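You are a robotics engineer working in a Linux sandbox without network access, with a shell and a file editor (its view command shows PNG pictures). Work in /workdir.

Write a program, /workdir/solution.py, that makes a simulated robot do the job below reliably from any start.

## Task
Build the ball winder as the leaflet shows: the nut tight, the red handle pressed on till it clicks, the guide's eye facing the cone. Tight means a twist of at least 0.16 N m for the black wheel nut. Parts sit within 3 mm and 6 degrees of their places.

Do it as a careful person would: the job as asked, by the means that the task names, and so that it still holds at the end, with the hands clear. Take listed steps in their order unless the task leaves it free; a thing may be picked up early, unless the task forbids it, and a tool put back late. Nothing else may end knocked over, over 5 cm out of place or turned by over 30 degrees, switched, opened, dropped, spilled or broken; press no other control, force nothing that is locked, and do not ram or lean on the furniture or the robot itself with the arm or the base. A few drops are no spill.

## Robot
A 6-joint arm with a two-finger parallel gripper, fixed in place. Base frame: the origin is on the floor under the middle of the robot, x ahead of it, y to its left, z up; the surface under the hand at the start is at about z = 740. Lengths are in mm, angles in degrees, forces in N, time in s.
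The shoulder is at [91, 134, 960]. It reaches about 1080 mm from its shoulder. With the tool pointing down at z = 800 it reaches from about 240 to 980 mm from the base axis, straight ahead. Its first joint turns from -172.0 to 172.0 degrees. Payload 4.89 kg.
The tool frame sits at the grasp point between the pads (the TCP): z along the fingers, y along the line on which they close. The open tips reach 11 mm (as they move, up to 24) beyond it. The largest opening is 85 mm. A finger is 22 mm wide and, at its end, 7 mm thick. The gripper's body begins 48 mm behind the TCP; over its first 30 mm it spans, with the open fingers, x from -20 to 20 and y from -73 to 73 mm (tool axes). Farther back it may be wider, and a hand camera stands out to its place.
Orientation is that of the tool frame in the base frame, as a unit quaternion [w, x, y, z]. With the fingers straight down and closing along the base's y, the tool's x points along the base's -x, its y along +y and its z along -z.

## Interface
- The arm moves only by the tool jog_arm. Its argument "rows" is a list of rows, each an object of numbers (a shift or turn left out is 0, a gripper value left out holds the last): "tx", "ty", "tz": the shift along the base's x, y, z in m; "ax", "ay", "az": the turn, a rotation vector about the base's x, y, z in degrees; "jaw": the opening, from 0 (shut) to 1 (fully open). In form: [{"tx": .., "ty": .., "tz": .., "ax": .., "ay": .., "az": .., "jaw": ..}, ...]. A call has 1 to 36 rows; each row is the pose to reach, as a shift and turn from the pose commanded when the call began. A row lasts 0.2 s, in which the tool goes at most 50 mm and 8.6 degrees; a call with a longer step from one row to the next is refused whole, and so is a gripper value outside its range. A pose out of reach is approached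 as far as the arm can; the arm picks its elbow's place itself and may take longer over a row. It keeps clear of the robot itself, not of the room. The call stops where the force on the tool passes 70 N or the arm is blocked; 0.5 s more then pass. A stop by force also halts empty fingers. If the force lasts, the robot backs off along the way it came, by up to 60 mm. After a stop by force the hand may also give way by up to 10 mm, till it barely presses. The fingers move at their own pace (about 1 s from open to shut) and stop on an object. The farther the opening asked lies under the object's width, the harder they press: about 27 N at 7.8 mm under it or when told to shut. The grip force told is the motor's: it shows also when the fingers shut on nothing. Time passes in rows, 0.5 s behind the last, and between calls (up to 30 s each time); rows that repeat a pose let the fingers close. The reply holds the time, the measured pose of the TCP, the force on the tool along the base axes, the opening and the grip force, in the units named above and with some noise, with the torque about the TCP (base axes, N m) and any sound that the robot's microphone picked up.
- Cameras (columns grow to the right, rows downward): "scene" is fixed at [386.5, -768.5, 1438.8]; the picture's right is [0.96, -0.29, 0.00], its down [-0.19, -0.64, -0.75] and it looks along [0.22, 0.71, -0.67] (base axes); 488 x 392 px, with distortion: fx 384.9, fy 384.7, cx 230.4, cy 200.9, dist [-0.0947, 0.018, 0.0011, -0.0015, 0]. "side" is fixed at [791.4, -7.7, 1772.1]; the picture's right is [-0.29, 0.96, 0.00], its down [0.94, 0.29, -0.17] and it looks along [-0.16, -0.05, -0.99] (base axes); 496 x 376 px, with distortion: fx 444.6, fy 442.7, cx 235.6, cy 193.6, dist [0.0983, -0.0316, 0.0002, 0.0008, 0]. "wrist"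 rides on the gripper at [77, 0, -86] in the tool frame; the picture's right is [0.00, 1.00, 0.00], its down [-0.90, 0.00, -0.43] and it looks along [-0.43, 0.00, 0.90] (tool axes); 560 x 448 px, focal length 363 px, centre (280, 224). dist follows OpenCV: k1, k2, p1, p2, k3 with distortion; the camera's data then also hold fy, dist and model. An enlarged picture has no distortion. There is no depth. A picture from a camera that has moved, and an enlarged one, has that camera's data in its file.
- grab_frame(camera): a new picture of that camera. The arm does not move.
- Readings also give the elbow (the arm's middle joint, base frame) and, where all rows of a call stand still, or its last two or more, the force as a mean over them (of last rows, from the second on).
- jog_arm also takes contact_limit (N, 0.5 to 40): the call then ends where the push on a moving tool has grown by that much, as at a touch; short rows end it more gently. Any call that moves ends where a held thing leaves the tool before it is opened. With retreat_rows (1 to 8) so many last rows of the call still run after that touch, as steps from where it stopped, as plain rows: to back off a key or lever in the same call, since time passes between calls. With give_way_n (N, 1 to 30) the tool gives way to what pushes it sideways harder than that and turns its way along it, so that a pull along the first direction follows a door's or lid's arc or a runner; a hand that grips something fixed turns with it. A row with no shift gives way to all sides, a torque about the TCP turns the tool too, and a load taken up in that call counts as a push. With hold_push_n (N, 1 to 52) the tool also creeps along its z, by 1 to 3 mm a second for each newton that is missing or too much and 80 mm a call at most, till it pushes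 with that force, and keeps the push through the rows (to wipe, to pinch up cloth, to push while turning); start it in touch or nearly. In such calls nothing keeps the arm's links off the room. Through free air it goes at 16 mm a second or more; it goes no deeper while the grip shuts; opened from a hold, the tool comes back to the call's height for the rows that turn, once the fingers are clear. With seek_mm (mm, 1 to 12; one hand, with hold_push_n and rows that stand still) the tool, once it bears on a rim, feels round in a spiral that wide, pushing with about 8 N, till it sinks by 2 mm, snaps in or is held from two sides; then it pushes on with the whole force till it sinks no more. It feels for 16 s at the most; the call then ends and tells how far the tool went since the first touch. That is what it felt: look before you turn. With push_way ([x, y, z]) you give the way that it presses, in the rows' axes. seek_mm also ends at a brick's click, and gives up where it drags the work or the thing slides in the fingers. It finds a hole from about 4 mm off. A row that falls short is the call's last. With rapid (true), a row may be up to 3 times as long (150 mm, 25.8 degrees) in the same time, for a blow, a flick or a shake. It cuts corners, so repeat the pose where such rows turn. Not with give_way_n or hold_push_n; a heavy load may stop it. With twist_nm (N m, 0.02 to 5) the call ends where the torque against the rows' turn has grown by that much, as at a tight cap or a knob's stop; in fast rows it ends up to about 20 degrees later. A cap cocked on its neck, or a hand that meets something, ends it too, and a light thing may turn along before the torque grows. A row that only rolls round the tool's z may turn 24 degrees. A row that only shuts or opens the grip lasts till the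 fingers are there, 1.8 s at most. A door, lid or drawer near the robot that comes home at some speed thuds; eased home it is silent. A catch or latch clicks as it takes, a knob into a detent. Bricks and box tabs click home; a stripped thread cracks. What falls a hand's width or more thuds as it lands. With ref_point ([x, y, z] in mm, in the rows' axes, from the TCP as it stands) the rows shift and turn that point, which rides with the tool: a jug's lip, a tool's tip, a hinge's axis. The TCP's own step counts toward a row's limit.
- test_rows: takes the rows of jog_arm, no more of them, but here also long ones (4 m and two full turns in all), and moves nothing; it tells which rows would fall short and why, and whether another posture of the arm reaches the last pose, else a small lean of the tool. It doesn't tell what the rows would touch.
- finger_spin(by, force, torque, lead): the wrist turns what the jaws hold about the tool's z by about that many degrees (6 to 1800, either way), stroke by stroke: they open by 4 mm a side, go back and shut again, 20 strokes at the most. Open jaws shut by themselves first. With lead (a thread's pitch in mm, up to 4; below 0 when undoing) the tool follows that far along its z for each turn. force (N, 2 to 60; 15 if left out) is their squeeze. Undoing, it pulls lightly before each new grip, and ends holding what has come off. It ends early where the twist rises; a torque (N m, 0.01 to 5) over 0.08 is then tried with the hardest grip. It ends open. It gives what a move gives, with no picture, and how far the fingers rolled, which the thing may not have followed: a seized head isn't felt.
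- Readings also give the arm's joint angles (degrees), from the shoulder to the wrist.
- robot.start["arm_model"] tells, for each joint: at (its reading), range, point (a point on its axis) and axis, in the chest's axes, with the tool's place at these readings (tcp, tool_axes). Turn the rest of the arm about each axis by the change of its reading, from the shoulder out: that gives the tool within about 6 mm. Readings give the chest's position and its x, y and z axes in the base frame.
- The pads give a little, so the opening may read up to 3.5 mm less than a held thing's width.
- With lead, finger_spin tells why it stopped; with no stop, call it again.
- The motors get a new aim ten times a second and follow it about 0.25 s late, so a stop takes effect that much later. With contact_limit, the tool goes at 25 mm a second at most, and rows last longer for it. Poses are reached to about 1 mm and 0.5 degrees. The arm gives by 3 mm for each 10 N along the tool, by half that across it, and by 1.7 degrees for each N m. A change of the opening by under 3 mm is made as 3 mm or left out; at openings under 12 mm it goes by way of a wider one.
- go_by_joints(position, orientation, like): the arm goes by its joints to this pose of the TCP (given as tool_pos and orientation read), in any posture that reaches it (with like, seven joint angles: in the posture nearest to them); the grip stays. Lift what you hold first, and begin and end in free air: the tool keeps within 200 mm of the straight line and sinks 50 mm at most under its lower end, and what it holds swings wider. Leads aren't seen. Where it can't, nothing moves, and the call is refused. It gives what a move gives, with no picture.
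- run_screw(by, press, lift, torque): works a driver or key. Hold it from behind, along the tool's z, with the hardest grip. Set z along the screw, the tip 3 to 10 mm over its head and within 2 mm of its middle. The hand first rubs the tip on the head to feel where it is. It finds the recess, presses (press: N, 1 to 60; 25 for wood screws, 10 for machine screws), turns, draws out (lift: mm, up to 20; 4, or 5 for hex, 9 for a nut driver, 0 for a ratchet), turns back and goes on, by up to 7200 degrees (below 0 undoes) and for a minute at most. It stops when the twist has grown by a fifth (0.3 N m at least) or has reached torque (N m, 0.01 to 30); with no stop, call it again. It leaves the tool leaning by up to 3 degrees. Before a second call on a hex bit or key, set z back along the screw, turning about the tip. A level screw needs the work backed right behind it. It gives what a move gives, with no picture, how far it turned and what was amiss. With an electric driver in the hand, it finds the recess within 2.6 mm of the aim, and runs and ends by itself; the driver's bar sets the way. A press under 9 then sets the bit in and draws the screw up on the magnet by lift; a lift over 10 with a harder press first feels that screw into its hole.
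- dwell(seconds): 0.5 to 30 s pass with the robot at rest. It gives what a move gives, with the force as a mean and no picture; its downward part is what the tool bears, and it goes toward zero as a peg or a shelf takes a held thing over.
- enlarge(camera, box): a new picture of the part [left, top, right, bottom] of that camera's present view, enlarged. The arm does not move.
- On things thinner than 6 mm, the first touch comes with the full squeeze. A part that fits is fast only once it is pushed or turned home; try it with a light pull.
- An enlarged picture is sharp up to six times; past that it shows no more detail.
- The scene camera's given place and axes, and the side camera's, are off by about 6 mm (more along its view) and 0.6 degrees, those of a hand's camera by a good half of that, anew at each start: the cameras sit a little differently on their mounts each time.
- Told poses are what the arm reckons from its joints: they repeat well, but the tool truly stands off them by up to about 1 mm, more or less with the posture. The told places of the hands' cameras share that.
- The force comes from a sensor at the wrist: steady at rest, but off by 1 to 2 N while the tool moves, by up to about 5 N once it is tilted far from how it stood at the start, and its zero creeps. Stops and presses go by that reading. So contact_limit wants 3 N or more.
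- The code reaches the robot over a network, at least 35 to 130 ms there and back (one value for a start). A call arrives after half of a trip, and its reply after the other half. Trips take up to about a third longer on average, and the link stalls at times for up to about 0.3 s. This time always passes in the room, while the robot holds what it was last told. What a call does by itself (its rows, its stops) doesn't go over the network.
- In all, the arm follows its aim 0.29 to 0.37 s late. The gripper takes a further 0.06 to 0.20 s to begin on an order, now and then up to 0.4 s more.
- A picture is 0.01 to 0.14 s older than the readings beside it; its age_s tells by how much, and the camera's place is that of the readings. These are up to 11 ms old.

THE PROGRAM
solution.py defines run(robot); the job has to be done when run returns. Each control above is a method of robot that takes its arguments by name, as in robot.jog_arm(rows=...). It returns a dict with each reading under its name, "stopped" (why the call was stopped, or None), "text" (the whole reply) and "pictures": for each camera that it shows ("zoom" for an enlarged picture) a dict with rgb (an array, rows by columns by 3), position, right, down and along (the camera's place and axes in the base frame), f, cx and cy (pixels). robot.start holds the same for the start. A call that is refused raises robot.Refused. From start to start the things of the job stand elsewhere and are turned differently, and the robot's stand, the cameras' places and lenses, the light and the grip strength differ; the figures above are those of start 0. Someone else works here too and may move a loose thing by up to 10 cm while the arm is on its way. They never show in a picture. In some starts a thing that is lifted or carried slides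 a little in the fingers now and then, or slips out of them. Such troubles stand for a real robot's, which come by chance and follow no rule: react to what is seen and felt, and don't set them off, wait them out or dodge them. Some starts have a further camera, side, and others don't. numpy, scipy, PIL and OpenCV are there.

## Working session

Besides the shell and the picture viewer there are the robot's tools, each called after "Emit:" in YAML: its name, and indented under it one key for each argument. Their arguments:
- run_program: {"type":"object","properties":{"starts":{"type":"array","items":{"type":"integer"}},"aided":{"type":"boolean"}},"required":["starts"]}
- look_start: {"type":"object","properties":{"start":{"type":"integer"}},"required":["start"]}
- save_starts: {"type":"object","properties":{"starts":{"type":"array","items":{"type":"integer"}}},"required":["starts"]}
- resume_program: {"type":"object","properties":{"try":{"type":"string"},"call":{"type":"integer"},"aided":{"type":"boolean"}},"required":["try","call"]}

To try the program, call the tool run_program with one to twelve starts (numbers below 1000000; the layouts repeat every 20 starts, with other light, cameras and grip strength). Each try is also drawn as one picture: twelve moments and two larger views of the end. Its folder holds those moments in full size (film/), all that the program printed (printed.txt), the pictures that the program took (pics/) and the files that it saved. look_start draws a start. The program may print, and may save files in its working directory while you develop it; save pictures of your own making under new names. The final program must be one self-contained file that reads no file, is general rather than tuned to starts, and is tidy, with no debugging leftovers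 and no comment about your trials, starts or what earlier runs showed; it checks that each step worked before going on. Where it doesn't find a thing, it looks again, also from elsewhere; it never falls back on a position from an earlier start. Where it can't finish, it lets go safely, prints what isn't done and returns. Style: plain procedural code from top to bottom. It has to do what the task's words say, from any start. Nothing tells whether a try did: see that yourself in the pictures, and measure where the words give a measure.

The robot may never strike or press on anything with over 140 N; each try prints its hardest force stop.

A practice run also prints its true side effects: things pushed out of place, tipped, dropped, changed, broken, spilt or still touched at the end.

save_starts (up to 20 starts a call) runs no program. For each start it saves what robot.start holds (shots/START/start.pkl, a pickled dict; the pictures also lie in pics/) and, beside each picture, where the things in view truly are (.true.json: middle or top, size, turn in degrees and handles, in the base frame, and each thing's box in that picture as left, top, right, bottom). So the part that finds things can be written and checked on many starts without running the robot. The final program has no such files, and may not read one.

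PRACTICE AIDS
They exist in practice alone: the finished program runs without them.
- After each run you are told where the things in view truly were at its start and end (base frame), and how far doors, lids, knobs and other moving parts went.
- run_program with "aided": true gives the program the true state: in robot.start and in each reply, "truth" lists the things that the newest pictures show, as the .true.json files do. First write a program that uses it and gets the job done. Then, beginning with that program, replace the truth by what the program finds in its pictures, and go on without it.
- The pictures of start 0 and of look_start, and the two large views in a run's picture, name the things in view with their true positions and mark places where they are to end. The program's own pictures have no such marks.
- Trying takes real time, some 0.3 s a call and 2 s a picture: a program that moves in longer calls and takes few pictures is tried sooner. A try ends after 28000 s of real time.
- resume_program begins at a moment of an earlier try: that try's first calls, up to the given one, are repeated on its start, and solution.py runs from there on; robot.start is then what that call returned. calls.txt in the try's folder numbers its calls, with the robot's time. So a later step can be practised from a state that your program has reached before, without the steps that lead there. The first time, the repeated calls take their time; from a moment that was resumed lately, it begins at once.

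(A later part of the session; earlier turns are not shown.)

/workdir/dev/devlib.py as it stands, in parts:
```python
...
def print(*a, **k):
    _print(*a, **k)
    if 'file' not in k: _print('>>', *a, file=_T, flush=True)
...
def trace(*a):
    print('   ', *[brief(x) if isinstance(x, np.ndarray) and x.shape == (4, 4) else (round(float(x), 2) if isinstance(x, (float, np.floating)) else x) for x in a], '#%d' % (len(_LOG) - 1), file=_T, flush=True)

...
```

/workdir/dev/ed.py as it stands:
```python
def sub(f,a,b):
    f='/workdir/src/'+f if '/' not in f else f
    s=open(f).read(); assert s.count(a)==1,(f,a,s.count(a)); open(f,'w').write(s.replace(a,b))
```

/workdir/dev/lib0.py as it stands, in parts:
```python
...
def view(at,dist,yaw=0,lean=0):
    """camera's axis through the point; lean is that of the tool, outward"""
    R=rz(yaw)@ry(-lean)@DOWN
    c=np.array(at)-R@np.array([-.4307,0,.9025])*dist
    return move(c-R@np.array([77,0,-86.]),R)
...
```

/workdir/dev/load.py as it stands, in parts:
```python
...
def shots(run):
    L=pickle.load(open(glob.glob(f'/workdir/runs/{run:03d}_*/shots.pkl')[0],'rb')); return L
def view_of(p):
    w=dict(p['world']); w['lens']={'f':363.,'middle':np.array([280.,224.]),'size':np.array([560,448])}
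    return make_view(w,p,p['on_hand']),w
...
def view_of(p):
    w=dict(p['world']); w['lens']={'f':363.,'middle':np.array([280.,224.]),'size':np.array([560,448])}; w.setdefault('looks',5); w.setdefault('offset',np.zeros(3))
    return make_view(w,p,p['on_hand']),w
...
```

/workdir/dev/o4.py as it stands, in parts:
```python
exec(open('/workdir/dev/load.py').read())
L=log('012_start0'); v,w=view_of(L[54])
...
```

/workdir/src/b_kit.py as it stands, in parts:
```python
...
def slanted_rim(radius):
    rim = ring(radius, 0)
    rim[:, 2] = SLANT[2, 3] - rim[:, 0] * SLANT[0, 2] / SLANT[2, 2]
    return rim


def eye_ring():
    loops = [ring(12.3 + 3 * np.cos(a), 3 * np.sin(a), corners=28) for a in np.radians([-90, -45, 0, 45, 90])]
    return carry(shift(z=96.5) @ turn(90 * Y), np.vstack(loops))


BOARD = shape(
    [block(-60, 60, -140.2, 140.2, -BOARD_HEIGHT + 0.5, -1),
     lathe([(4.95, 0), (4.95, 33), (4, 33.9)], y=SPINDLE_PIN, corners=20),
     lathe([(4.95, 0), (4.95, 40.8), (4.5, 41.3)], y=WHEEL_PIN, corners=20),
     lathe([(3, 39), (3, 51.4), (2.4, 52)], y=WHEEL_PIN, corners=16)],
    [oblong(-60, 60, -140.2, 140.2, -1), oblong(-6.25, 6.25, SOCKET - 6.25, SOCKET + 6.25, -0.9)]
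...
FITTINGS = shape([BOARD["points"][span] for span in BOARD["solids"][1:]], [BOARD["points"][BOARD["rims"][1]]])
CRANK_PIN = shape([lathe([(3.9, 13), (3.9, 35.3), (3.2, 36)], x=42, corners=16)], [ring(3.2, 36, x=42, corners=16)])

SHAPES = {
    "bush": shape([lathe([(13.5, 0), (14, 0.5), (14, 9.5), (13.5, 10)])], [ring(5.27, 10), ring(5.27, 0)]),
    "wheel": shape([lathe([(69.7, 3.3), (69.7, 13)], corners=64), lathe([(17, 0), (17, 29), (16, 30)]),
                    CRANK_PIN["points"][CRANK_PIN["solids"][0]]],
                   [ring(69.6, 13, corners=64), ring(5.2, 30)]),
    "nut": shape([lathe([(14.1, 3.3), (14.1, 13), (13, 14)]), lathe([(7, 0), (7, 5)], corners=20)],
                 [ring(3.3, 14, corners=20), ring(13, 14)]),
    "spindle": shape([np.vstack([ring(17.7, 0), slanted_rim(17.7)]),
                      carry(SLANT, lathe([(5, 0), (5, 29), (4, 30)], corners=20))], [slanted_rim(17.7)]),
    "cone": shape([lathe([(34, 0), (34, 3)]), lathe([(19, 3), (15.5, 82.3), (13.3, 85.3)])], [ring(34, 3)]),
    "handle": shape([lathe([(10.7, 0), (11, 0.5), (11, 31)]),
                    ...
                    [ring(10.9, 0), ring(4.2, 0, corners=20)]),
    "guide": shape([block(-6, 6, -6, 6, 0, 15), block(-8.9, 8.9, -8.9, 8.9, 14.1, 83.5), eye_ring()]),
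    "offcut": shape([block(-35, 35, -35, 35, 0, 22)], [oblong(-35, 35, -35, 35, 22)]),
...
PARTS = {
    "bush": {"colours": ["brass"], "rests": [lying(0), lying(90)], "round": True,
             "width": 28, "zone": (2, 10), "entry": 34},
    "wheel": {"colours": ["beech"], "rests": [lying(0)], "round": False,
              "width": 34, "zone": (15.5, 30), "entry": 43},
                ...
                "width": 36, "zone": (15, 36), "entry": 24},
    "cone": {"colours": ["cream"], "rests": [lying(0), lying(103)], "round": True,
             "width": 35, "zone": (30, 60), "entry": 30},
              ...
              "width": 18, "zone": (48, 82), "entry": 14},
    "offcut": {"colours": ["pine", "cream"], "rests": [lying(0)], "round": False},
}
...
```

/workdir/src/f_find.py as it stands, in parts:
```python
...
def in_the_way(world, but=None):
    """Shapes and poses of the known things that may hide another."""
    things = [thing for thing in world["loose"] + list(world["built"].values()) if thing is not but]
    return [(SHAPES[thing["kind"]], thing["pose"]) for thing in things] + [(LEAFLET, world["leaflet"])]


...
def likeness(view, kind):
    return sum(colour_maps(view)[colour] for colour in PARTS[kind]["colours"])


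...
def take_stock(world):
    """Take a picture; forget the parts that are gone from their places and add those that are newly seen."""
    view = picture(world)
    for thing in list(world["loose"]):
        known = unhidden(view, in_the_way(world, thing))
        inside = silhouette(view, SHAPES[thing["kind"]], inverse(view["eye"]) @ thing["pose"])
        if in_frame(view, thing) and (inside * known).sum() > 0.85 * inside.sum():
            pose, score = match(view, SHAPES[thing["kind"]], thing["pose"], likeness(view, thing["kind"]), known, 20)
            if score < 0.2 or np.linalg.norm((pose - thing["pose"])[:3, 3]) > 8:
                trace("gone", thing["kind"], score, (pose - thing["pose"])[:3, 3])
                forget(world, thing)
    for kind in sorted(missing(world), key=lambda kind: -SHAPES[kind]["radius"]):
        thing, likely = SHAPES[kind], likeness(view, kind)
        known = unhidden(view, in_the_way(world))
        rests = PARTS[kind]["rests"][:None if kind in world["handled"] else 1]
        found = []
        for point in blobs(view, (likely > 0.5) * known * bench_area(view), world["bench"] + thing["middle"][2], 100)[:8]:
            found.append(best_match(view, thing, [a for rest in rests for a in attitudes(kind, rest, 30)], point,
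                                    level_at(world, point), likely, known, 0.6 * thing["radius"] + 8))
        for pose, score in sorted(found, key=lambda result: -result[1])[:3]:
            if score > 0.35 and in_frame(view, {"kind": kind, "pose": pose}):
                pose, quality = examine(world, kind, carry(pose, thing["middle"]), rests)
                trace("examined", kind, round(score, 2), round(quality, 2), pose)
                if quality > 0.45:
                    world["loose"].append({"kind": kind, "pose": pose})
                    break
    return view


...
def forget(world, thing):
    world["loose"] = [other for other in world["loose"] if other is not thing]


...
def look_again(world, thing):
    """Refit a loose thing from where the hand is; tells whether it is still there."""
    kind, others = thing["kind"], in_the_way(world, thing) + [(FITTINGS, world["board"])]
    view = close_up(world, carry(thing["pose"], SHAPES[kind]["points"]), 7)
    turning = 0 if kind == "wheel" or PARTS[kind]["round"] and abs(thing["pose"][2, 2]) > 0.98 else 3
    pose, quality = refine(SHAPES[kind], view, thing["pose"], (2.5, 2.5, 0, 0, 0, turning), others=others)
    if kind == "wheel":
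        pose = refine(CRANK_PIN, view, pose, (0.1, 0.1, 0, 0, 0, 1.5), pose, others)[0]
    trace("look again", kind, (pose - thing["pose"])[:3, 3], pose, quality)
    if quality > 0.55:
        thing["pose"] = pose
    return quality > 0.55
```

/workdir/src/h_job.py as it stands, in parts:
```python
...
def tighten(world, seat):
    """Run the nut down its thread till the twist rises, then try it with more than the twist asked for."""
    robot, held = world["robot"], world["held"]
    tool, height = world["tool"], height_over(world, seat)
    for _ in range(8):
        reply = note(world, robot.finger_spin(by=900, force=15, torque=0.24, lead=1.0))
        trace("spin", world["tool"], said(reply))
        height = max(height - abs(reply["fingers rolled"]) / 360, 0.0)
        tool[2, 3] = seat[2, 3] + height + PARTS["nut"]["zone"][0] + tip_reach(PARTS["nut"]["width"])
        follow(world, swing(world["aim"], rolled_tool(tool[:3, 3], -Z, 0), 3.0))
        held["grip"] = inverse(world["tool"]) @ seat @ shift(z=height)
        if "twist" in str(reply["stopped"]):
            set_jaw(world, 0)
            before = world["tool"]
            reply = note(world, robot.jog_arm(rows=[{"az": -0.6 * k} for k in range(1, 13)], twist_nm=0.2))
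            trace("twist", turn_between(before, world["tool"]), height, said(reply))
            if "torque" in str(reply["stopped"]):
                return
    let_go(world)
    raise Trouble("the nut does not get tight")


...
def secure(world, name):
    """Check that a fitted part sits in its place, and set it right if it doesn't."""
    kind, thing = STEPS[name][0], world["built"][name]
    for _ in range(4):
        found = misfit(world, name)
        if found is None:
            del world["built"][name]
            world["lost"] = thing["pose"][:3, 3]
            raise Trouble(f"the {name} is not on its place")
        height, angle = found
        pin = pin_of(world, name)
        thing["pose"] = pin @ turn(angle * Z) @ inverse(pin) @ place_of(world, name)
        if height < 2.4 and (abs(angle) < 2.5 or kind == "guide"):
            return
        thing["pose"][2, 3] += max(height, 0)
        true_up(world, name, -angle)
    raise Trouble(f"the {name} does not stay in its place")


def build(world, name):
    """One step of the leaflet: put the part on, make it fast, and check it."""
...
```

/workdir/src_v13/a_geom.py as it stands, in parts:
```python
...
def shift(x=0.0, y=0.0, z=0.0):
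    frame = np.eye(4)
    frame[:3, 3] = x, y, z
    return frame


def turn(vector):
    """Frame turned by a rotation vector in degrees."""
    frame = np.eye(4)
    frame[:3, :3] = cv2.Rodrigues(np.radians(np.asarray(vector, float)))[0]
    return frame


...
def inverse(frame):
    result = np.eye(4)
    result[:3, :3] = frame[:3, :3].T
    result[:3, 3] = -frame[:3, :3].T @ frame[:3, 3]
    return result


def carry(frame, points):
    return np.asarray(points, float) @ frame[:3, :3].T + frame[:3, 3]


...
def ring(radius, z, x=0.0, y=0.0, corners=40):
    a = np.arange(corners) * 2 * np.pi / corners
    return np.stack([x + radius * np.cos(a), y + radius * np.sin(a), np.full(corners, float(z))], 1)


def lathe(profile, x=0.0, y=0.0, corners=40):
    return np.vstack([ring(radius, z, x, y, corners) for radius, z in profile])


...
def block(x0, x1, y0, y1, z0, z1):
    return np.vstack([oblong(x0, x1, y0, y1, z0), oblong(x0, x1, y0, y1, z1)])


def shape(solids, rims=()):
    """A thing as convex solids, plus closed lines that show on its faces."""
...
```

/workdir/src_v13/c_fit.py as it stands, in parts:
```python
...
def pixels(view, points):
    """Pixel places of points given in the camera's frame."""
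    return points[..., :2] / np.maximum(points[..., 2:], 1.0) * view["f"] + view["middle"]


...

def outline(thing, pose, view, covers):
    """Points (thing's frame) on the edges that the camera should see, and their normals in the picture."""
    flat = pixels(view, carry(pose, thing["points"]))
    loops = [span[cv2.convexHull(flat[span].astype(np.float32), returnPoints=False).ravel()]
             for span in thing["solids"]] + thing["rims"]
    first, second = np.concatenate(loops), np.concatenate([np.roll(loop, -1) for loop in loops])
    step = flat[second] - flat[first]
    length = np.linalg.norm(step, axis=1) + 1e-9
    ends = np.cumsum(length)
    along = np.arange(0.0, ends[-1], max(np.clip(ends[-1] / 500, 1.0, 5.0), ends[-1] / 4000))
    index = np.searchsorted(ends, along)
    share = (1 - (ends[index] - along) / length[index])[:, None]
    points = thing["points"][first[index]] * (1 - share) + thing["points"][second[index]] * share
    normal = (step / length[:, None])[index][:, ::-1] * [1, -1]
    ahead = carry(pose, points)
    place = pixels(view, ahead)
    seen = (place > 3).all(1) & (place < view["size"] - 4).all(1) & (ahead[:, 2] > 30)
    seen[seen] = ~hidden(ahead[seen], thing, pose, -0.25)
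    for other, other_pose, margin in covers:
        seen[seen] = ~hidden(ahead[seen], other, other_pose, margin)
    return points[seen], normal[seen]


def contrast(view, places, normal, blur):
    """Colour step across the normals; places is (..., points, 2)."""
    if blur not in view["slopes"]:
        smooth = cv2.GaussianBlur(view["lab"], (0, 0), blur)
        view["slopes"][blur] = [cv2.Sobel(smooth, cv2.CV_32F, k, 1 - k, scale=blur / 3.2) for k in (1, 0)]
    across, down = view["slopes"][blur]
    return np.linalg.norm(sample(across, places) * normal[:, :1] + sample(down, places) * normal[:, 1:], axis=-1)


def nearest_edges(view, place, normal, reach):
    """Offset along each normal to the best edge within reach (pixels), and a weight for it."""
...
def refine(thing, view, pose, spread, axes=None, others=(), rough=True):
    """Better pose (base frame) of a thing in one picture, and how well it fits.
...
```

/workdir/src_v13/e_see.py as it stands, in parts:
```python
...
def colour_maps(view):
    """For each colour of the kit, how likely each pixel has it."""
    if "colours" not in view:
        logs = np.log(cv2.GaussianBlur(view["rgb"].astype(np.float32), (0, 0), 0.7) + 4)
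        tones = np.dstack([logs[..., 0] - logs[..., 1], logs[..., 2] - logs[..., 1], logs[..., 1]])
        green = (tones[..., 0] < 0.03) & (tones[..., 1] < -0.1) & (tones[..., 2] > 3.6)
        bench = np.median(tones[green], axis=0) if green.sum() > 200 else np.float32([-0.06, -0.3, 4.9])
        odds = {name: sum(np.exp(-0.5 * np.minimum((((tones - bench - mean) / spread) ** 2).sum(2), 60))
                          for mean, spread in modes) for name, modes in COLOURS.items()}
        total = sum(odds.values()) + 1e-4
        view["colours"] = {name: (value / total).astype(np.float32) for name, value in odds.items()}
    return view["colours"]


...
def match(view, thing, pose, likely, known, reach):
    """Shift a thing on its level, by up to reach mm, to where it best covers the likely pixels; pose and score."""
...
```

View /workdir/pics/m.png

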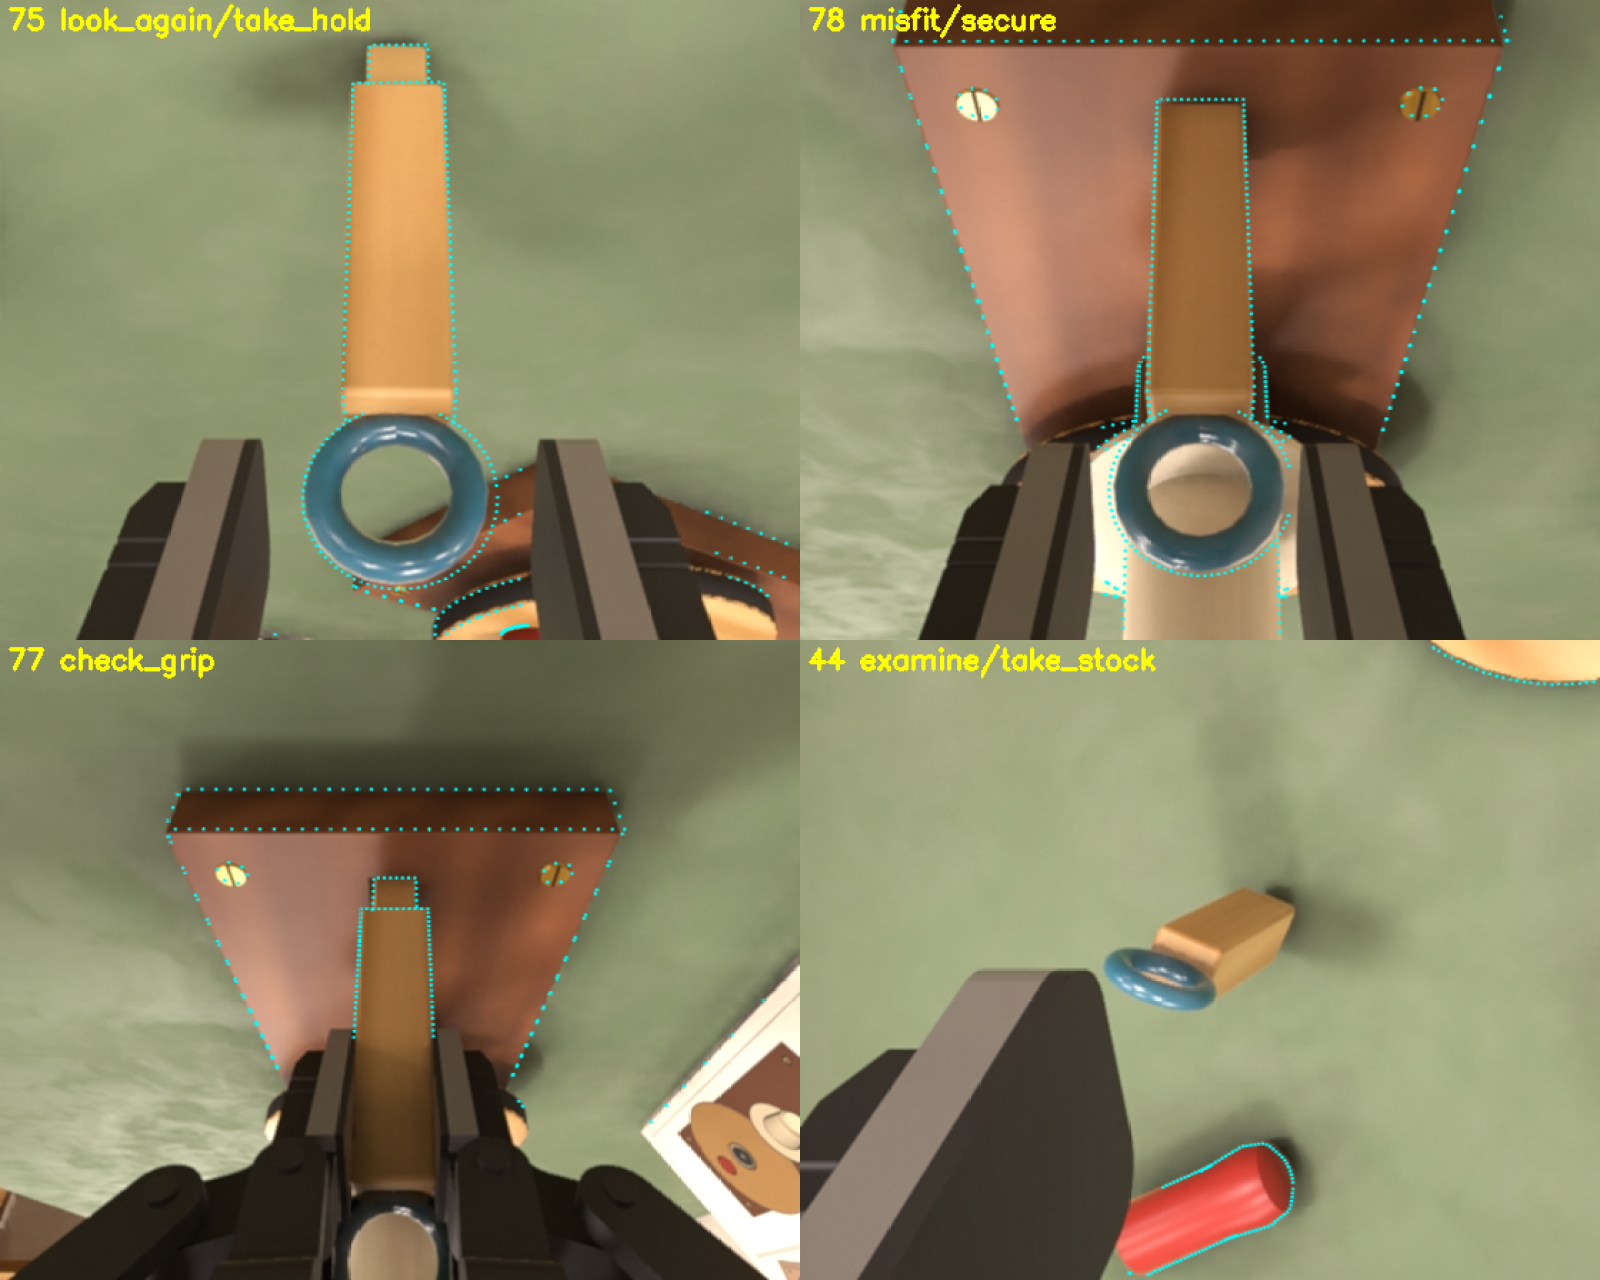

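```bash
cd /workdir; cat > dev/shapefit.py <<'E'
exec(open('/workdir/dev/load.py').read())
import inspect,re
src=open('/workdir/src/c_fit.py').read(); i=src.index('def outline'); j=src.index('def contrast')
exec(src[i:j].replace('def outline','def outline2').replace('return points[seen], normal[seen]','return first[index][seen], second[index][seen], share[seen], normal[seen]'))
def collect(kind,runs):
    out=[]
    for r in runs:
        for d in sorted(glob.glob(f'/workdir/runs/{r}')):
            L=pickle.load(open(d+'/shots.pkl','rb'))
            for n,p in enumerate(L):
                if not p['on_hand'] or not re.match('look_again|misfit',p['tag']): continue
                v,w=view_of(p)
                for t in w['loose']+list(w['built'].values()):
                    if t['kind']!=kind: continue
                    c=pixels(v,carry(inverse(v['eye'])@t['pose'],SHAPES[kind]['middle']))
                    a=carry(inverse(v['eye'])@t['pose'],SHAPES[kind]['middle'])
                    if abs(c-v['size']/2).max()<90 and 60<a[2]<330:
                        oth=in_the_way(w,t)+[(BOARD,w['board'])]
                        pose,q=refine(SHAPES[kind],v,t['pose'],(2.5,2.5,0,0,0,3 if kind in('guide','spindle') or abs(t['pose'][2,2])<.5 else 0),others=oth)
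                        if q>.55: out.append((v,pose,oth,f'{d[14:]}#{n}',q))
    return out
def fit(build,x0,data,yaw=True,prior=1.5):
    keys=list(x0); x=np.array([x0[k] for k in keys],float); P=[np.zeros(4) for _ in data]
    def pose(k,p): 
        T=data[k][1]; A=shift(*T[:3,3]); return inverse(data[k][0]['eye'])@A@shift(*p[:3])@turn(p[3]*Z)@inverse(A)@T
    for reach in (1.5,1.2,1,.8,.6,.5,.5):
        th=shape(*build(dict(zip(keys,x)))); ths=[np.vstack(sum(map(list,build(dict(zip(keys,x+.01*u)))),[])) for u in np.eye(len(x))]
        N=len(x)+4*len(data); H=np.zeros((N,N)); g=np.zeros(N); Q=[]
        for k,(v,T,oth,name,q) in enumerate(data):
            cov=v['covers']+[(o,inverse(v['eye'])@a,.6) for o,a in oth]
            a,b,s,n=outline2(th,pose(k,P[k]),v,cov)
            f=lambda pts,p: pixels(v,carry(pose(k,p),pts[a]*(1-s)+pts[b]*s))
            pl=f(th['points'],P[k]); mm=carry(pose(k,P[k]),th['middle'])[2]/v['f']
            off,w=nearest_edges(v,pl,n,max(reach/mm,1.5)); r=off*mm
            J=np.array([((f(t,P[k])-pl)*n).sum(1)*mm/.01 for t in ths]+[((f(th['points'],P[k]+.01*u)-pl)*n).sum(1)*mm/.01 for u in np.eye(4)]).T
            W=w/((reach/2.5)**2+r**2)*40/len(r); idx=list(range(len(x)))+list(range(len(x)+4*k,len(x)+4*k+4))
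            H[np.ix_(idx,idx)]+=(J.T*W)@J; g[idx]+=(J.T*W)@r; Q.append(np.mean((w>.15)&(abs(r)<max(.4,mm))))
        sp=np.concatenate([np.full(len(x),prior)]+[[3,3,.3,3 if yaw else .001]]*len(data)); cur=np.concatenate([x-[x0[k] for k in keys]]+P)
        d=np.linalg.solve(H+np.diag(sp**-2.),g-cur/sp**2); x=x+d[:len(x)]; P=[p+d[len(x)+4*k:len(x)+4*k+4] for k,p in enumerate(P)]
    print({k:round(float(v),2) for k,v in zip(keys,x)}); print(' before',np.array([d[4] for d in data])); print(' after ',np.array(Q)); print(' dz',np.array(P)[:,2].mean())
R=sys.argv[2:] or ['013*','014*']
for kind in sys.argv[1].split(','):
    D=collect(kind,R); print(kind,len(D))
    if kind=='guide':
        fit(lambda x:([block(-x['q'],x['q'],-x['q'],x['q'],0,15),block(-x['w'],x['w'],-x['w'],x['w'],x['h0'],x['h1']),carry(shift(z=x['c'])@turn(90*Y),np.vstack([ring(x['R']+x['t']*np.cos(a),x['t']*np.sin(a),corners=28) for a in np.radians([-90,-45,0,45,90])]))],[]),dict(q=6,w=8.9,h0=14.1,h1=83,c=96.5,R=11.8,t=2.9),D)
    if kind=='spindle':
        def b(x):
            top=ring(x['r'],0); top[:,2]=x['h']-top[:,0]*np.tan(np.radians(20)); F=shift(x['o'],0,x['h'])@turn(Y*20)
            return [np.vstack([ring(x['r0'],x['z0']),top]),carry(F,lathe([(x['p'],0),(x['p'],x['l']-1),(x['p']-1,x['l'])],corners=20))],[top]
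        fit(b,dict(r=17.7,r0=17.7,z0=0,h=42,o=0,p=5,l=30),D)
    if kind=='cone':
        fit(lambda x:([lathe([(x['R'],0),(x['R'],x['t'])]),lathe([(x['r0'],3),(x['r1'],x['h1']),(x['r2'],x['h'])])],[ring(x['R'],x['t'])]),dict(R=34,t=3,r0=19,r1=15.5,h1=82.3,r2=13.3,h=85.3),D,False)
    if kind=='nut':
        fit(lambda x:([lathe([(x['r'],x['z']),(x['r'],x['h1']),(x['r2'],x['h'])]),lathe([(7,0),(7,5)],corners=20)],[ring(x['b'],x['h'],corners=20),ring(x['r2'],x['h'])]),dict(r=14.1,z=3.3,h1=13,r2=13,h=14,b=3.3),D,False)
    if kind=='wheel':
        fit(lambda x:([lathe([(x['R'],x['z']),(x['R'],x['t'])],corners=64),lathe([(x['r'],0),(x['r'],x['h']-1),(x['r']-1,x['h'])]),lathe([(x['p'],13),(x['p'],x['hp']-.7),(x['p']-.7,x['hp'])],x=x['e'],corners=16)],[ring(x['R2'],x['t'],corners=64),ring(x['b'],x['h'])]),dict(R=69.7,R2=69.6,z=3.3,t=13,r=17,h=30,p=3.9,hp=36,e=42,b=5.2),D)
    if kind=='bush':
        fit(lambda x:([lathe([(x['r']-.5,0),(x['r'],.5),(x['r'],x['h']-.5),(x['r']-.5,x['h'])])],[ring(x['b'],x['h']),ring(x['b'],0)]),dict(r=14,h=10,b=5.27),D,False)
E
python3 dev/shapefit.py guide,spindle,cone,nut,wheel,bush
```

```text
guide 10
{'q': 6.02, 'w': 8.95, 'h0': 14.34, 'h1': 82.91, 'c': 96.29, 'R': 11.49, 't': 2.88}
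 before [0.85 0.84 0.85 0.83 0.72 0.7  0.69 0.72 0.69 0.74]
 after  [0.95 0.94 0.95 0.91 0.98 0.92 0.98 0.95 0.98 0.96]
 dz -0.00713755936970845
spindle 9
{'r': 17.74, 'r0': 18.14, 'z0': 0.92, 'h': 41.43, 'o': -0.01, 'p': 5.05, 'l': 29.79}
 before [0.85 0.86 0.87 0.86 0.8  0.68 0.86 0.86 0.97]
 after  [0.87 0.88 0.9  0.87 0.81 0.74 0.86 0.9  0.97]
 dz 0.0015482550023288484
cone 13
{'R': 34.35, 't': 2.06, 'r0': 19.11, 'r1': 15.63, 'h1': 81.8, 'r2': 13.0, 'h': 84.96}
 before [0.96 0.99 0.98 0.99 0.91 0.96 0.88 0.93 0.9  0.85 0.84 0.9  0.95]
 after  [0.96 1.   0.98 1.   0.92 0.98 0.91 0.91 0.93 0.89 0.86 0.94 0.91]
 dz 0.003791920415168724
nut 8
{'r': 14.39, 'z': 3.99, 'h1': 12.13, 'r2': 13.14, 'h': 13.98, 'b': 3.34}
 before [0.91 0.83 0.92 0.87 0.92 0.86 0.91 0.87]
 after  [0.9  0.86 0.92 0.88 0.92 0.87 0.93 0.88]
 dz -0.0009976100429705554
wheel 11
{'R': 70.03, 'R2': 70.07, 'z': 1.61, 't': 11.61, 'r': 17.05, 'h': 29.58, 'p': 3.92, 'hp': 35.33, 'e': 42.08, 'b': 5.22}
 before [0.92 0.79 0.7  0.77 0.76 0.83 0.8  0.82 0.89 0.78 0.84]
 after  [0.95 0.93 0.92 0.93 0.78 0.92 0.91 0.88 0.96 0.95 0.85]
 dz 0.006327421466177595
bush 18
{'r': 13.94, 'h': 9.99, 'b': 5.3}
 before [0.99 0.99 1.   0.99 0.99 0.99 0.99 0.99 0.98 1.   0.99 0.99 0.99 1.   1.   1.   0.99 0.86]
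 after  [0.99 0.99 1.   0.99 0.99 1.   0.98 0.99 0.99 0.99 0.99 1.   0.99 1.   1.   1.   0.99 0.92]
 dz -0.00016299695536786202
```

```bash
cd /workdir; python3 - <<'E'
exec(open('/workdir/dev/ed.py').read())
f='b_kit.py'
sub(f,'ring(12.3 + 3 * np.cos(a), 3 * np.sin(a), corners=28)','ring(11.5 + 2.9 * np.cos(a), 2.9 * np.sin(a), corners=28)')
sub(f,'shift(z=96.5)','shift(z=96.3)')
sub(f,'block(-8.9, 8.9, -8.9, 8.9, 14.1, 83.5)','block(-8.95, 8.95, -8.95, 8.95, 14.2, 82.9)')
sub(f,'lathe([(69.7, 3.3), (69.7, 13)], corners=64), lathe([(17, 0), (17, 29), (16, 30)])','lathe([(70, 1.6), (70, 11.6), (62, 13)], corners=64), lathe([(17, 0), (17, 28.7), (16, 29.7)])')
sub(f,'[ring(69.6, 13, corners=64), ring(5.2, 30)]','[ring(70, 11.6, corners=64), ring(5.2, 29.7)]')
sub(f,'lathe([(3.9, 13), (3.9, 35.3), (3.2, 36)], x=42, corners=16)], [ring(3.2, 36, x=42, corners=16)]','lathe([(3.9, 13), (3.9, 34.9), (3.2, 35.6)], x=42, corners=16)], [ring(3.2, 35.6, x=42, corners=16)]')
sub(f,'lathe([(34, 0), (34, 3)]), lathe([(19, 3), (15.5, 82.3), (13.3, 85.3)])], [ring(34, 3)]','lathe([(34.2, 0), (34.2, 2.3)]), lathe([(19.1, 2), (15.6, 82), (13, 85.2)])], [ring(34.2, 2.3)]')
sub(f,'np.vstack([ring(17.7, 0), slanted_rim(17.7)])','np.vstack([ring(17.2, 0), ring(18.1, 0.9), slanted_rim(17.7)])')
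sub(f,'"bush": {"colours": ["brass"]','"bush": {"colours": ["brass", "glare"]')
sub(f,'"wheel": {"colours": ["beech"]','"wheel": {"colours": ["beech", "glare"]')
sub(f,'"cone": {"colours": ["cream"]','"cone": {"colours": ["cream", "glare"]')
sub(f,'"offcut": {"colours": ["pine", "cream"]','"offcut": {"colours": ["pine", "cream", "glare"]')
f='e_see.py'
sub(f,'''        total = sum(odds.values()) + 1e-4
''','''        odds["glare"] = np.clip((view["rgb"][..., :2].min(2) - 225.0) / 20, 0, 1) * np.clip(3 * (tones[..., 2] - bench[2]) - 0.6, 0, 1)
        total = sum(odds.values()) + 1e-4
''')
f='f_find.py'
sub(f,'''            pose, score = match(view, SHAPES[thing["kind"]], thing["pose"], likeness(view, thing["kind"]), known, 20)
            if score < 0.2 or np.linalg.norm((pose - thing["pose"])[:3, 3]) > 8:
                trace("gone", thing["kind"], score, (pose - thing["pose"])[:3, 3])
                forget(world, thing)
''','''            core = cv2.erode(inside, np.ones((3, 3))) * known > 0
            bare = (colour_maps(view)["bench"][core] > 0.6).mean()
            if bare > 0.1:
                trace("bare", thing["kind"], bare)
            if bare > 0.3:
                forget(world, thing)
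''')
sub(f,'if quality > 0.45:\n                    world["loose"]','if quality > 0.55:\n                    world["loose"]')
f='h_job.py'
sub(f,'range(1, 13)], twist_nm=0.2)','range(1, 31)], twist_nm=0.21)')
sub(f,'abs(angle) < 2.5','abs(angle) < 3')
E
dev/build.sh
```

```text
(no output)
```

Emit:
run_program:
  starts: [3,4,5,6,7,8,9,10,11]

```text
start 3: the program ran to its end; ended at 533 s after 182 calls; force stops 0; side effects: none; picture: runs/015_start3/film.png
truly, at the start (base frame, mm): brass bush middle [654.0, 379.0, 745.0], turned -135.0 degrees; brass bush middle [843.0, 306.0, 745.0], turned -118.0 degrees; drive wheel middle [832.0, -241.0, 758.0], turned 78.0 degrees; slanted spindle head middle [513.0, 106.0, 776.0], turned 140.0 degrees; winding cone middle [679.0, 491.0, 783.0], turned -40.0 degrees; yarn guide middle [601.0, -207.0, 796.0], turned -179.0 degrees; black wheel nut middle [603.0, 58.0, 747.0], turned 32.0 degrees; red crank handle middle [551.0, -19.0, 752.0], turned -128.0 degrees; drilled offcut middle [694.0, -305.0, 751.0], turned -90.0 degrees
truly, at the end (base frame, mm): brass bush middle [734.0, 30.0, 763.0], turned -165.0 degrees; brass bush middle [734.0, 119.0, 763.0], turned -134.0 degrees; drive wheel middle [734.0, 30.0, 786.0], turned -89.0 degrees; slanted spindle head middle [734.0, 119.0, 804.0], turned -90.0 degrees; winding cone middle [733.0, 134.0, 850.0], turned -69.0 degrees; yarn guide middle [734.0, 202.0, 800.0], turned 90.0 degrees; black wheel nut middle [734.0, 30.0, 806.0], turned 45.0 degrees; red crank handle middle [735.0, -12.0, 808.0], turned -146.0 degrees; ball winder leaflet middle [1005.0, 76.0, 873.0], turned -92.0 degrees
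The ball winder is built.

start 4: the program ran to its end; ended at 608 s after 235 calls; force stops 0; side effects: none; picture: runs/015_start4/film.png
truly, at the start (base frame, mm): brass bush middle [990.0, 364.0, 745.0], turned -145.0 degrees; brass bush middle [651.0, 79.0, 745.0], turned 3.0 degrees; drive wheel middle [910.0, -320.0, 758.0], turned 157.0 degrees; slanted spindle head middle [774.0, 349.0, 776.0], turned -82.0 degrees; winding cone middle [739.0, 264.0, 783.0], turned -83.0 degrees; yarn guide middle [544.0, -335.0, 796.0], turned 32.0 degrees; black wheel nut middle [534.0, 8.0, 747.0], turned -105.0 degrees; red crank handle middle [697.0, -15.0, 752.0], turned -43.0 degrees; drilled offcut middle [744.0, -355.0, 751.0], turned -90.0 degrees
truly, at the end (base frame, mm): brass bush middle [784.0, -20.0, 763.0], turned -175.0 degrees; brass bush middle [784.0, 69.0, 763.0], turned 3.0 degrees; drive wheel middle [784.0, -20.0, 786.0], turned -90.0 degrees; slanted spindle head middle [784.0, 69.0, 804.0], turned -90.0 degrees; winding cone middle [784.0, 83.0, 850.0], turned -99.0 degrees; yarn guide middle [544.0, -335.0, 796.0], turned 32.0 degrees; black wheel nut middle [784.0, -20.0, 806.0], turned -97.0 degrees; red crank handle middle [697.0, -15.0, 752.0], turned -43.0 degrees
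Trying again: there is no way to grip the handle.
Trying again: there is no way to grip the handle.
Trying again: there is no way to grip the handle.
Trying again: there is no way to grip the handle.
Trying again: there is no way to grip the handle.
Trying again: there is no way to grip the handle.
Trying again: there is no way to grip the handle.
Trying again: there is no way to grip the handle.
Trying again: there is no way to grip the handle.
Trying again: there is no way to grip the handle.
Trying again: there is no way to grip the handle.
Trying again: there is no way to grip the handle.
Trying again: there is no way to grip the handle.
Trying again: there is no way to grip the handle.
Not done: handle, guide.

start 5: the program ran to its end; ended at 701 s after 248 calls; force stops 0; side effects: none; picture: runs/015_start5/film.png
truly, at the start (base frame, mm): brass bush middle [848.0, 269.0, 745.0], turned -91.0 degrees; brass bush middle [711.0, 391.0, 745.0], turned -90.0 degrees; drive wheel middle [988.0, -253.0, 758.0], turned -106.0 degrees; slanted spindle head middle [670.0, 131.0, 776.0], turned 153.0 degrees; winding cone middle [643.0, 24.0, 783.0], turned 149.0 degrees; yarn guide middle [748.0, -186.0, 796.0], turned -45.0 degrees; black wheel nut middle [575.0, -385.0, 747.0], turned 90.0 degrees; red crank handle middle [611.0, -95.0, 752.0], turned -33.0 degrees
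truly, at the end (base frame, mm): brass bush middle [784.0, -20.0, 763.0], turned -148.0 degrees; brass bush middle [784.0, 69.0, 763.0], turned -74.0 degrees; drive wheel middle [784.0, -20.0, 786.0], turned -90.0 degrees; slanted spindle head middle [784.0, 68.0, 804.0], turned -90.0 degrees; winding cone middle [784.0, 84.0, 850.0], turned 167.0 degrees; yarn guide middle [784.0, 152.0, 800.0], turned -90.0 degrees; black wheel nut middle [784.0, -20.0, 806.0], turned 131.0 degrees; red crank handle middle [784.0, -62.0, 808.0], turned -57.0 degrees; ball winder leaflet middle [1062.0, 92.0, 873.0], turned -92.0 degrees
Trying again: the bush has slipped out of the fingers.
Trying again: the cone does not sit right in the fingers.
Trying again: the cone is not where it was.
The ball winder is built.

start 6: the program ran to its end; ended at 594 s after 203 calls; force stops 0; side effects: none; picture: runs/015_start6/film.png
truly, at the start (base frame, mm): brass bush middle [461.0, 138.0, 745.0], turned 83.0 degrees; brass bush middle [616.0, 149.0, 745.0], turned -92.0 degrees; drive wheel middle [784.0, -401.0, 758.0], turned -1.0 degrees; slanted spindle head middle [907.0, 252.0, 776.0], turned 156.0 degrees; winding cone middle [727.0, 164.0, 783.0], turned 50.0 degrees; yarn guide middle [475.0, -82.0, 796.0], turned 118.0 degrees; black wheel nut middle [446.0, -420.0, 747.0], turned 25.0 degrees; red crank handle middle [703.0, -271.0, 752.0], turned -166.0 degrees; drilled offcut middle [644.0, -455.0, 751.0], turned -90.0 degrees; ball winder leaflet middle [939.0, -43.0, 873.0], turned -96.0 degrees
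truly, at the end (base frame, mm): brass bush middle [684.0, -32.0, 763.0], turned 67.0 degrees; brass bush middle [684.0, -120.0, 763.0], turned -144.0 degrees; drive wheel middle [684.0, -120.0, 786.0], turned -88.0 degrees; slanted spindle head middle [684.0, -31.0, 804.0], turned -89.0 degrees; winding cone middle [684.0, -16.0, 850.0], turned 49.0 degrees; yarn guide middle [684.0, 52.0, 800.0], turned -87.0 degrees; black wheel nut middle [684.0, -120.0, 806.0], turned 55.0 degrees; red crank handle middle [685.0, -162.0, 808.0], turned -146.0 degrees; ball winder leaflet middle [939.0, -43.0, 873.0], turned -96.0 degrees
Trying again: the bush is not where it was.
Trying again: the guide has slipped out of the fingers.
The ball winder is built.

start 7: the program ran to its end; ended at 537 s after 190 calls; force stops 0; side effects: none; picture: runs/015_start7/film.png
truly, at the start (base frame, mm): brass bush middle [570.0, -131.0, 745.0], turned 84.0 degrees; brass bush middle [534.0, 171.0, 745.0], turned 24.0 degrees; drive wheel middle [912.0, -372.0, 758.0], turned 9.0 degrees; slanted spindle head middle [494.0, -77.0, 776.0], turned 150.0 degrees; winding cone middle [767.0, 272.0, 783.0], turned 26.0 degrees; yarn guide middle [640.0, -261.0, 796.0], turned 55.0 degrees; black wheel nut middle [587.0, -323.0, 747.0], turned 13.0 degrees; red crank handle middle [528.0, -276.0, 752.0], turned 171.0 degrees; drilled offcut middle [644.0, -455.0, 751.0], turned -90.0 degrees
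truly, at the end (base frame, mm): brass bush middle [684.0, -120.0, 763.0], turned 84.0 degrees; brass bush middle [684.0, -32.0, 763.0], turned 10.0 degrees; drive wheel middle [684.0, -120.0, 786.0], turned -90.0 degrees; slanted spindle head middle [684.0, -32.0, 804.0], turned -91.0 degrees; winding cone middle [685.0, -16.0, 850.0], turned 8.0 degrees; yarn guide middle [685.0, 52.0, 800.0], turned 90.0 degrees; black wheel nut middle [684.0, -120.0, 806.0], turned 39.0 degrees; red crank handle middle [684.0, -162.0, 808.0], turned -139.0 degrees; ball winder leaflet middle [974.0, 9.0, 873.0], turned -89.0 degrees
The ball winder is built.

start 8: the program ran to its end; ended at 538 s after 184 calls; force stops 0; side effects: none; picture: runs/015_start8/film.png
truly, at the start (base frame, mm): brass bush middle [591.0, 68.0, 745.0], turned 159.0 degrees; brass bush middle [458.0, 38.0, 745.0], turned -147.0 degrees; drive wheel middle [713.0, -232.0, 758.0], turned -35.0 degrees; slanted spindle head middle [804.0, -35.0, 776.0], turned -56.0 degrees; winding cone middle [417.0, 180.0, 783.0], turned 145.0 degrees; yarn guide middle [776.0, -409.0, 796.0], turned 35.0 degrees; black wheel nut middle [502.0, -74.0, 747.0], turned -110.0 degrees; red crank handle middle [532.0, -278.0, 752.0], turned 20.0 degrees; drilled offcut middle [644.0, -405.0, 751.0], turned -90.0 degrees
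truly, at the end (base frame, mm): brass bush middle [684.0, -70.0, 763.0], turned 144.0 degrees; brass bush middle [684.0, 19.0, 763.0], turned -147.0 degrees; drive wheel middle [684.0, -70.0, 786.0], turned -90.0 degrees; slanted spindle head middle [684.0, 19.0, 804.0], turned -90.0 degrees; winding cone middle [685.0, 34.0, 850.0], turned 146.0 degrees; yarn guide middle [684.0, 102.0, 800.0], turned -90.0 degrees; black wheel nut middle [684.0, -70.0, 806.0], turned -95.0 degrees; red crank handle middle [684.0, -112.0, 808.0], turned -150.0 degrees; ball winder leaflet middle [965.0, -78.0, 873.0], turned -94.0 degrees
The ball winder is built.

start 9: the program ran to its end; ended at 532 s after 181 calls; force stops 0; side effects: none; picture: runs/015_start9/film.png
truly, at the start (base frame, mm): brass bush middle [615.0, 7.0, 745.0], turned -64.0 degrees; brass bush middle [805.0, 295.0, 745.0], turned -139.0 degrees; drive wheel middle [765.0, -201.0, 758.0], turned 28.0 degrees; slanted spindle head middle [774.0, 356.0, 776.0], turned 54.0 degrees; winding cone middle [641.0, 317.0, 783.0], turned 157.0 degrees; yarn guide middle [621.0, -80.0, 796.0], turned -63.0 degrees; black wheel nut middle [882.0, 46.0, 747.0], turned 107.0 degrees; red crank handle middle [610.0, -141.0, 752.0], turned 166.0 degrees
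truly, at the end (base frame, mm): brass bush middle [784.0, -20.0, 763.0], turned -63.0 degrees; brass bush middle [784.0, 69.0, 763.0], turned -124.0 degrees; drive wheel middle [784.0, -20.0, 786.0], turned -89.0 degrees; slanted spindle head middle [784.0, 68.0, 804.0], turned -91.0 degrees; winding cone middle [784.0, 84.0, 850.0], turned 144.0 degrees; yarn guide middle [784.0, 152.0, 800.0], turned -90.0 degrees; black wheel nut middle [784.0, -20.0, 806.0], turned 94.0 degrees; red crank handle middle [784.0, -62.0, 808.0], turned -150.0 degrees; ball winder leaflet middle [1053.0, 84.0, 873.0], turned -81.0 degrees
The ball winder is built.

start 10: the program ran to its end; ended at 545 s after 183 calls; force stops 0; side effects: none; picture: runs/015_start10/film.png
truly, at the start (base frame, mm): brass bush middle [596.0, 267.0, 745.0], turned 33.0 degrees; brass bush middle [687.0, 268.0, 745.0], turned 112.0 degrees; drive wheel middle [777.0, -375.0, 758.0], turned 96.0 degrees; slanted spindle head middle [792.0, 384.0, 776.0], turned -60.0 degrees; winding cone middle [500.0, 81.0, 783.0], turned 52.0 degrees; yarn guide middle [598.0, -309.0, 796.0], turned 144.0 degrees; black wheel nut middle [517.0, -94.0, 747.0], turned -99.0 degrees; red crank handle middle [596.0, 5.0, 752.0], turned 94.0 degrees; drilled offcut middle [644.0, -405.0, 751.0], turned -90.0 degrees
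truly, at the end (base frame, mm): brass bush middle [684.0, 19.0, 763.0], turned 4.0 degrees; brass bush middle [684.0, -70.0, 763.0], turned 83.0 degrees; drive wheel middle [684.0, -70.0, 786.0], turned -89.0 degrees; slanted spindle head middle [684.0, 18.0, 804.0], turned -91.0 degrees; winding cone middle [684.0, 34.0, 850.0], turned 53.0 degrees; yarn guide middle [684.0, 102.0, 800.0], turned 90.0 degrees; black wheel nut middle [684.0, -70.0, 806.0], turned -80.0 degrees; red crank handle middle [685.0, -112.0, 808.0], turned -134.0 degrees; ball winder leaflet middle [906.0, 54.0, 873.0], turned -83.0 degrees
The ball winder is built.

start 11: the program ran to its end; ended at 592 s after 207 calls; force stops 0; side effects: none; picture: runs/015_start11/film.png
truly, at the start (base frame, mm): brass bush middle [643.0, -145.0, 745.0], turned 95.0 degrees; brass bush middle [525.0, 23.0, 745.0], turned 19.0 degrees; drive wheel middle [831.0, -312.0, 758.0], turned -6.0 degrees; slanted spindle head middle [866.0, 90.0, 776.0], turned 139.0 degrees; winding cone middle [858.0, 213.0, 783.0], turned 170.0 degrees; yarn guide middle [552.0, -361.0, 796.0], turned -88.0 degrees; black wheel nut middle [892.0, -76.0, 747.0], turned 130.0 degrees; red crank handle middle [576.0, -270.0, 752.0], turned 170.0 degrees
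truly, at the end (base frame, mm): brass bush middle [784.0, -120.0, 763.0], turned 110.0 degrees; brass bush middle [784.0, -31.0, 763.0], turned 19.0 degrees; drive wheel middle [784.0, -120.0, 786.0], turned -89.0 degrees; slanted spindle head middle [784.0, -32.0, 804.0], turned -89.0 degrees; winding cone middle [783.0, -16.0, 850.0], turned 170.0 degrees; yarn guide middle [784.0, 52.0, 800.0], turned -90.0 degrees; black wheel nut middle [784.0, -120.0, 806.0], turned 137.0 degrees; red crank handle middle [785.0, -162.0, 808.0], turned -138.0 degrees; ball winder leaflet middle [1043.0, -2.0, 873.0], turned -93.0 degrees
The ball winder is built.
```

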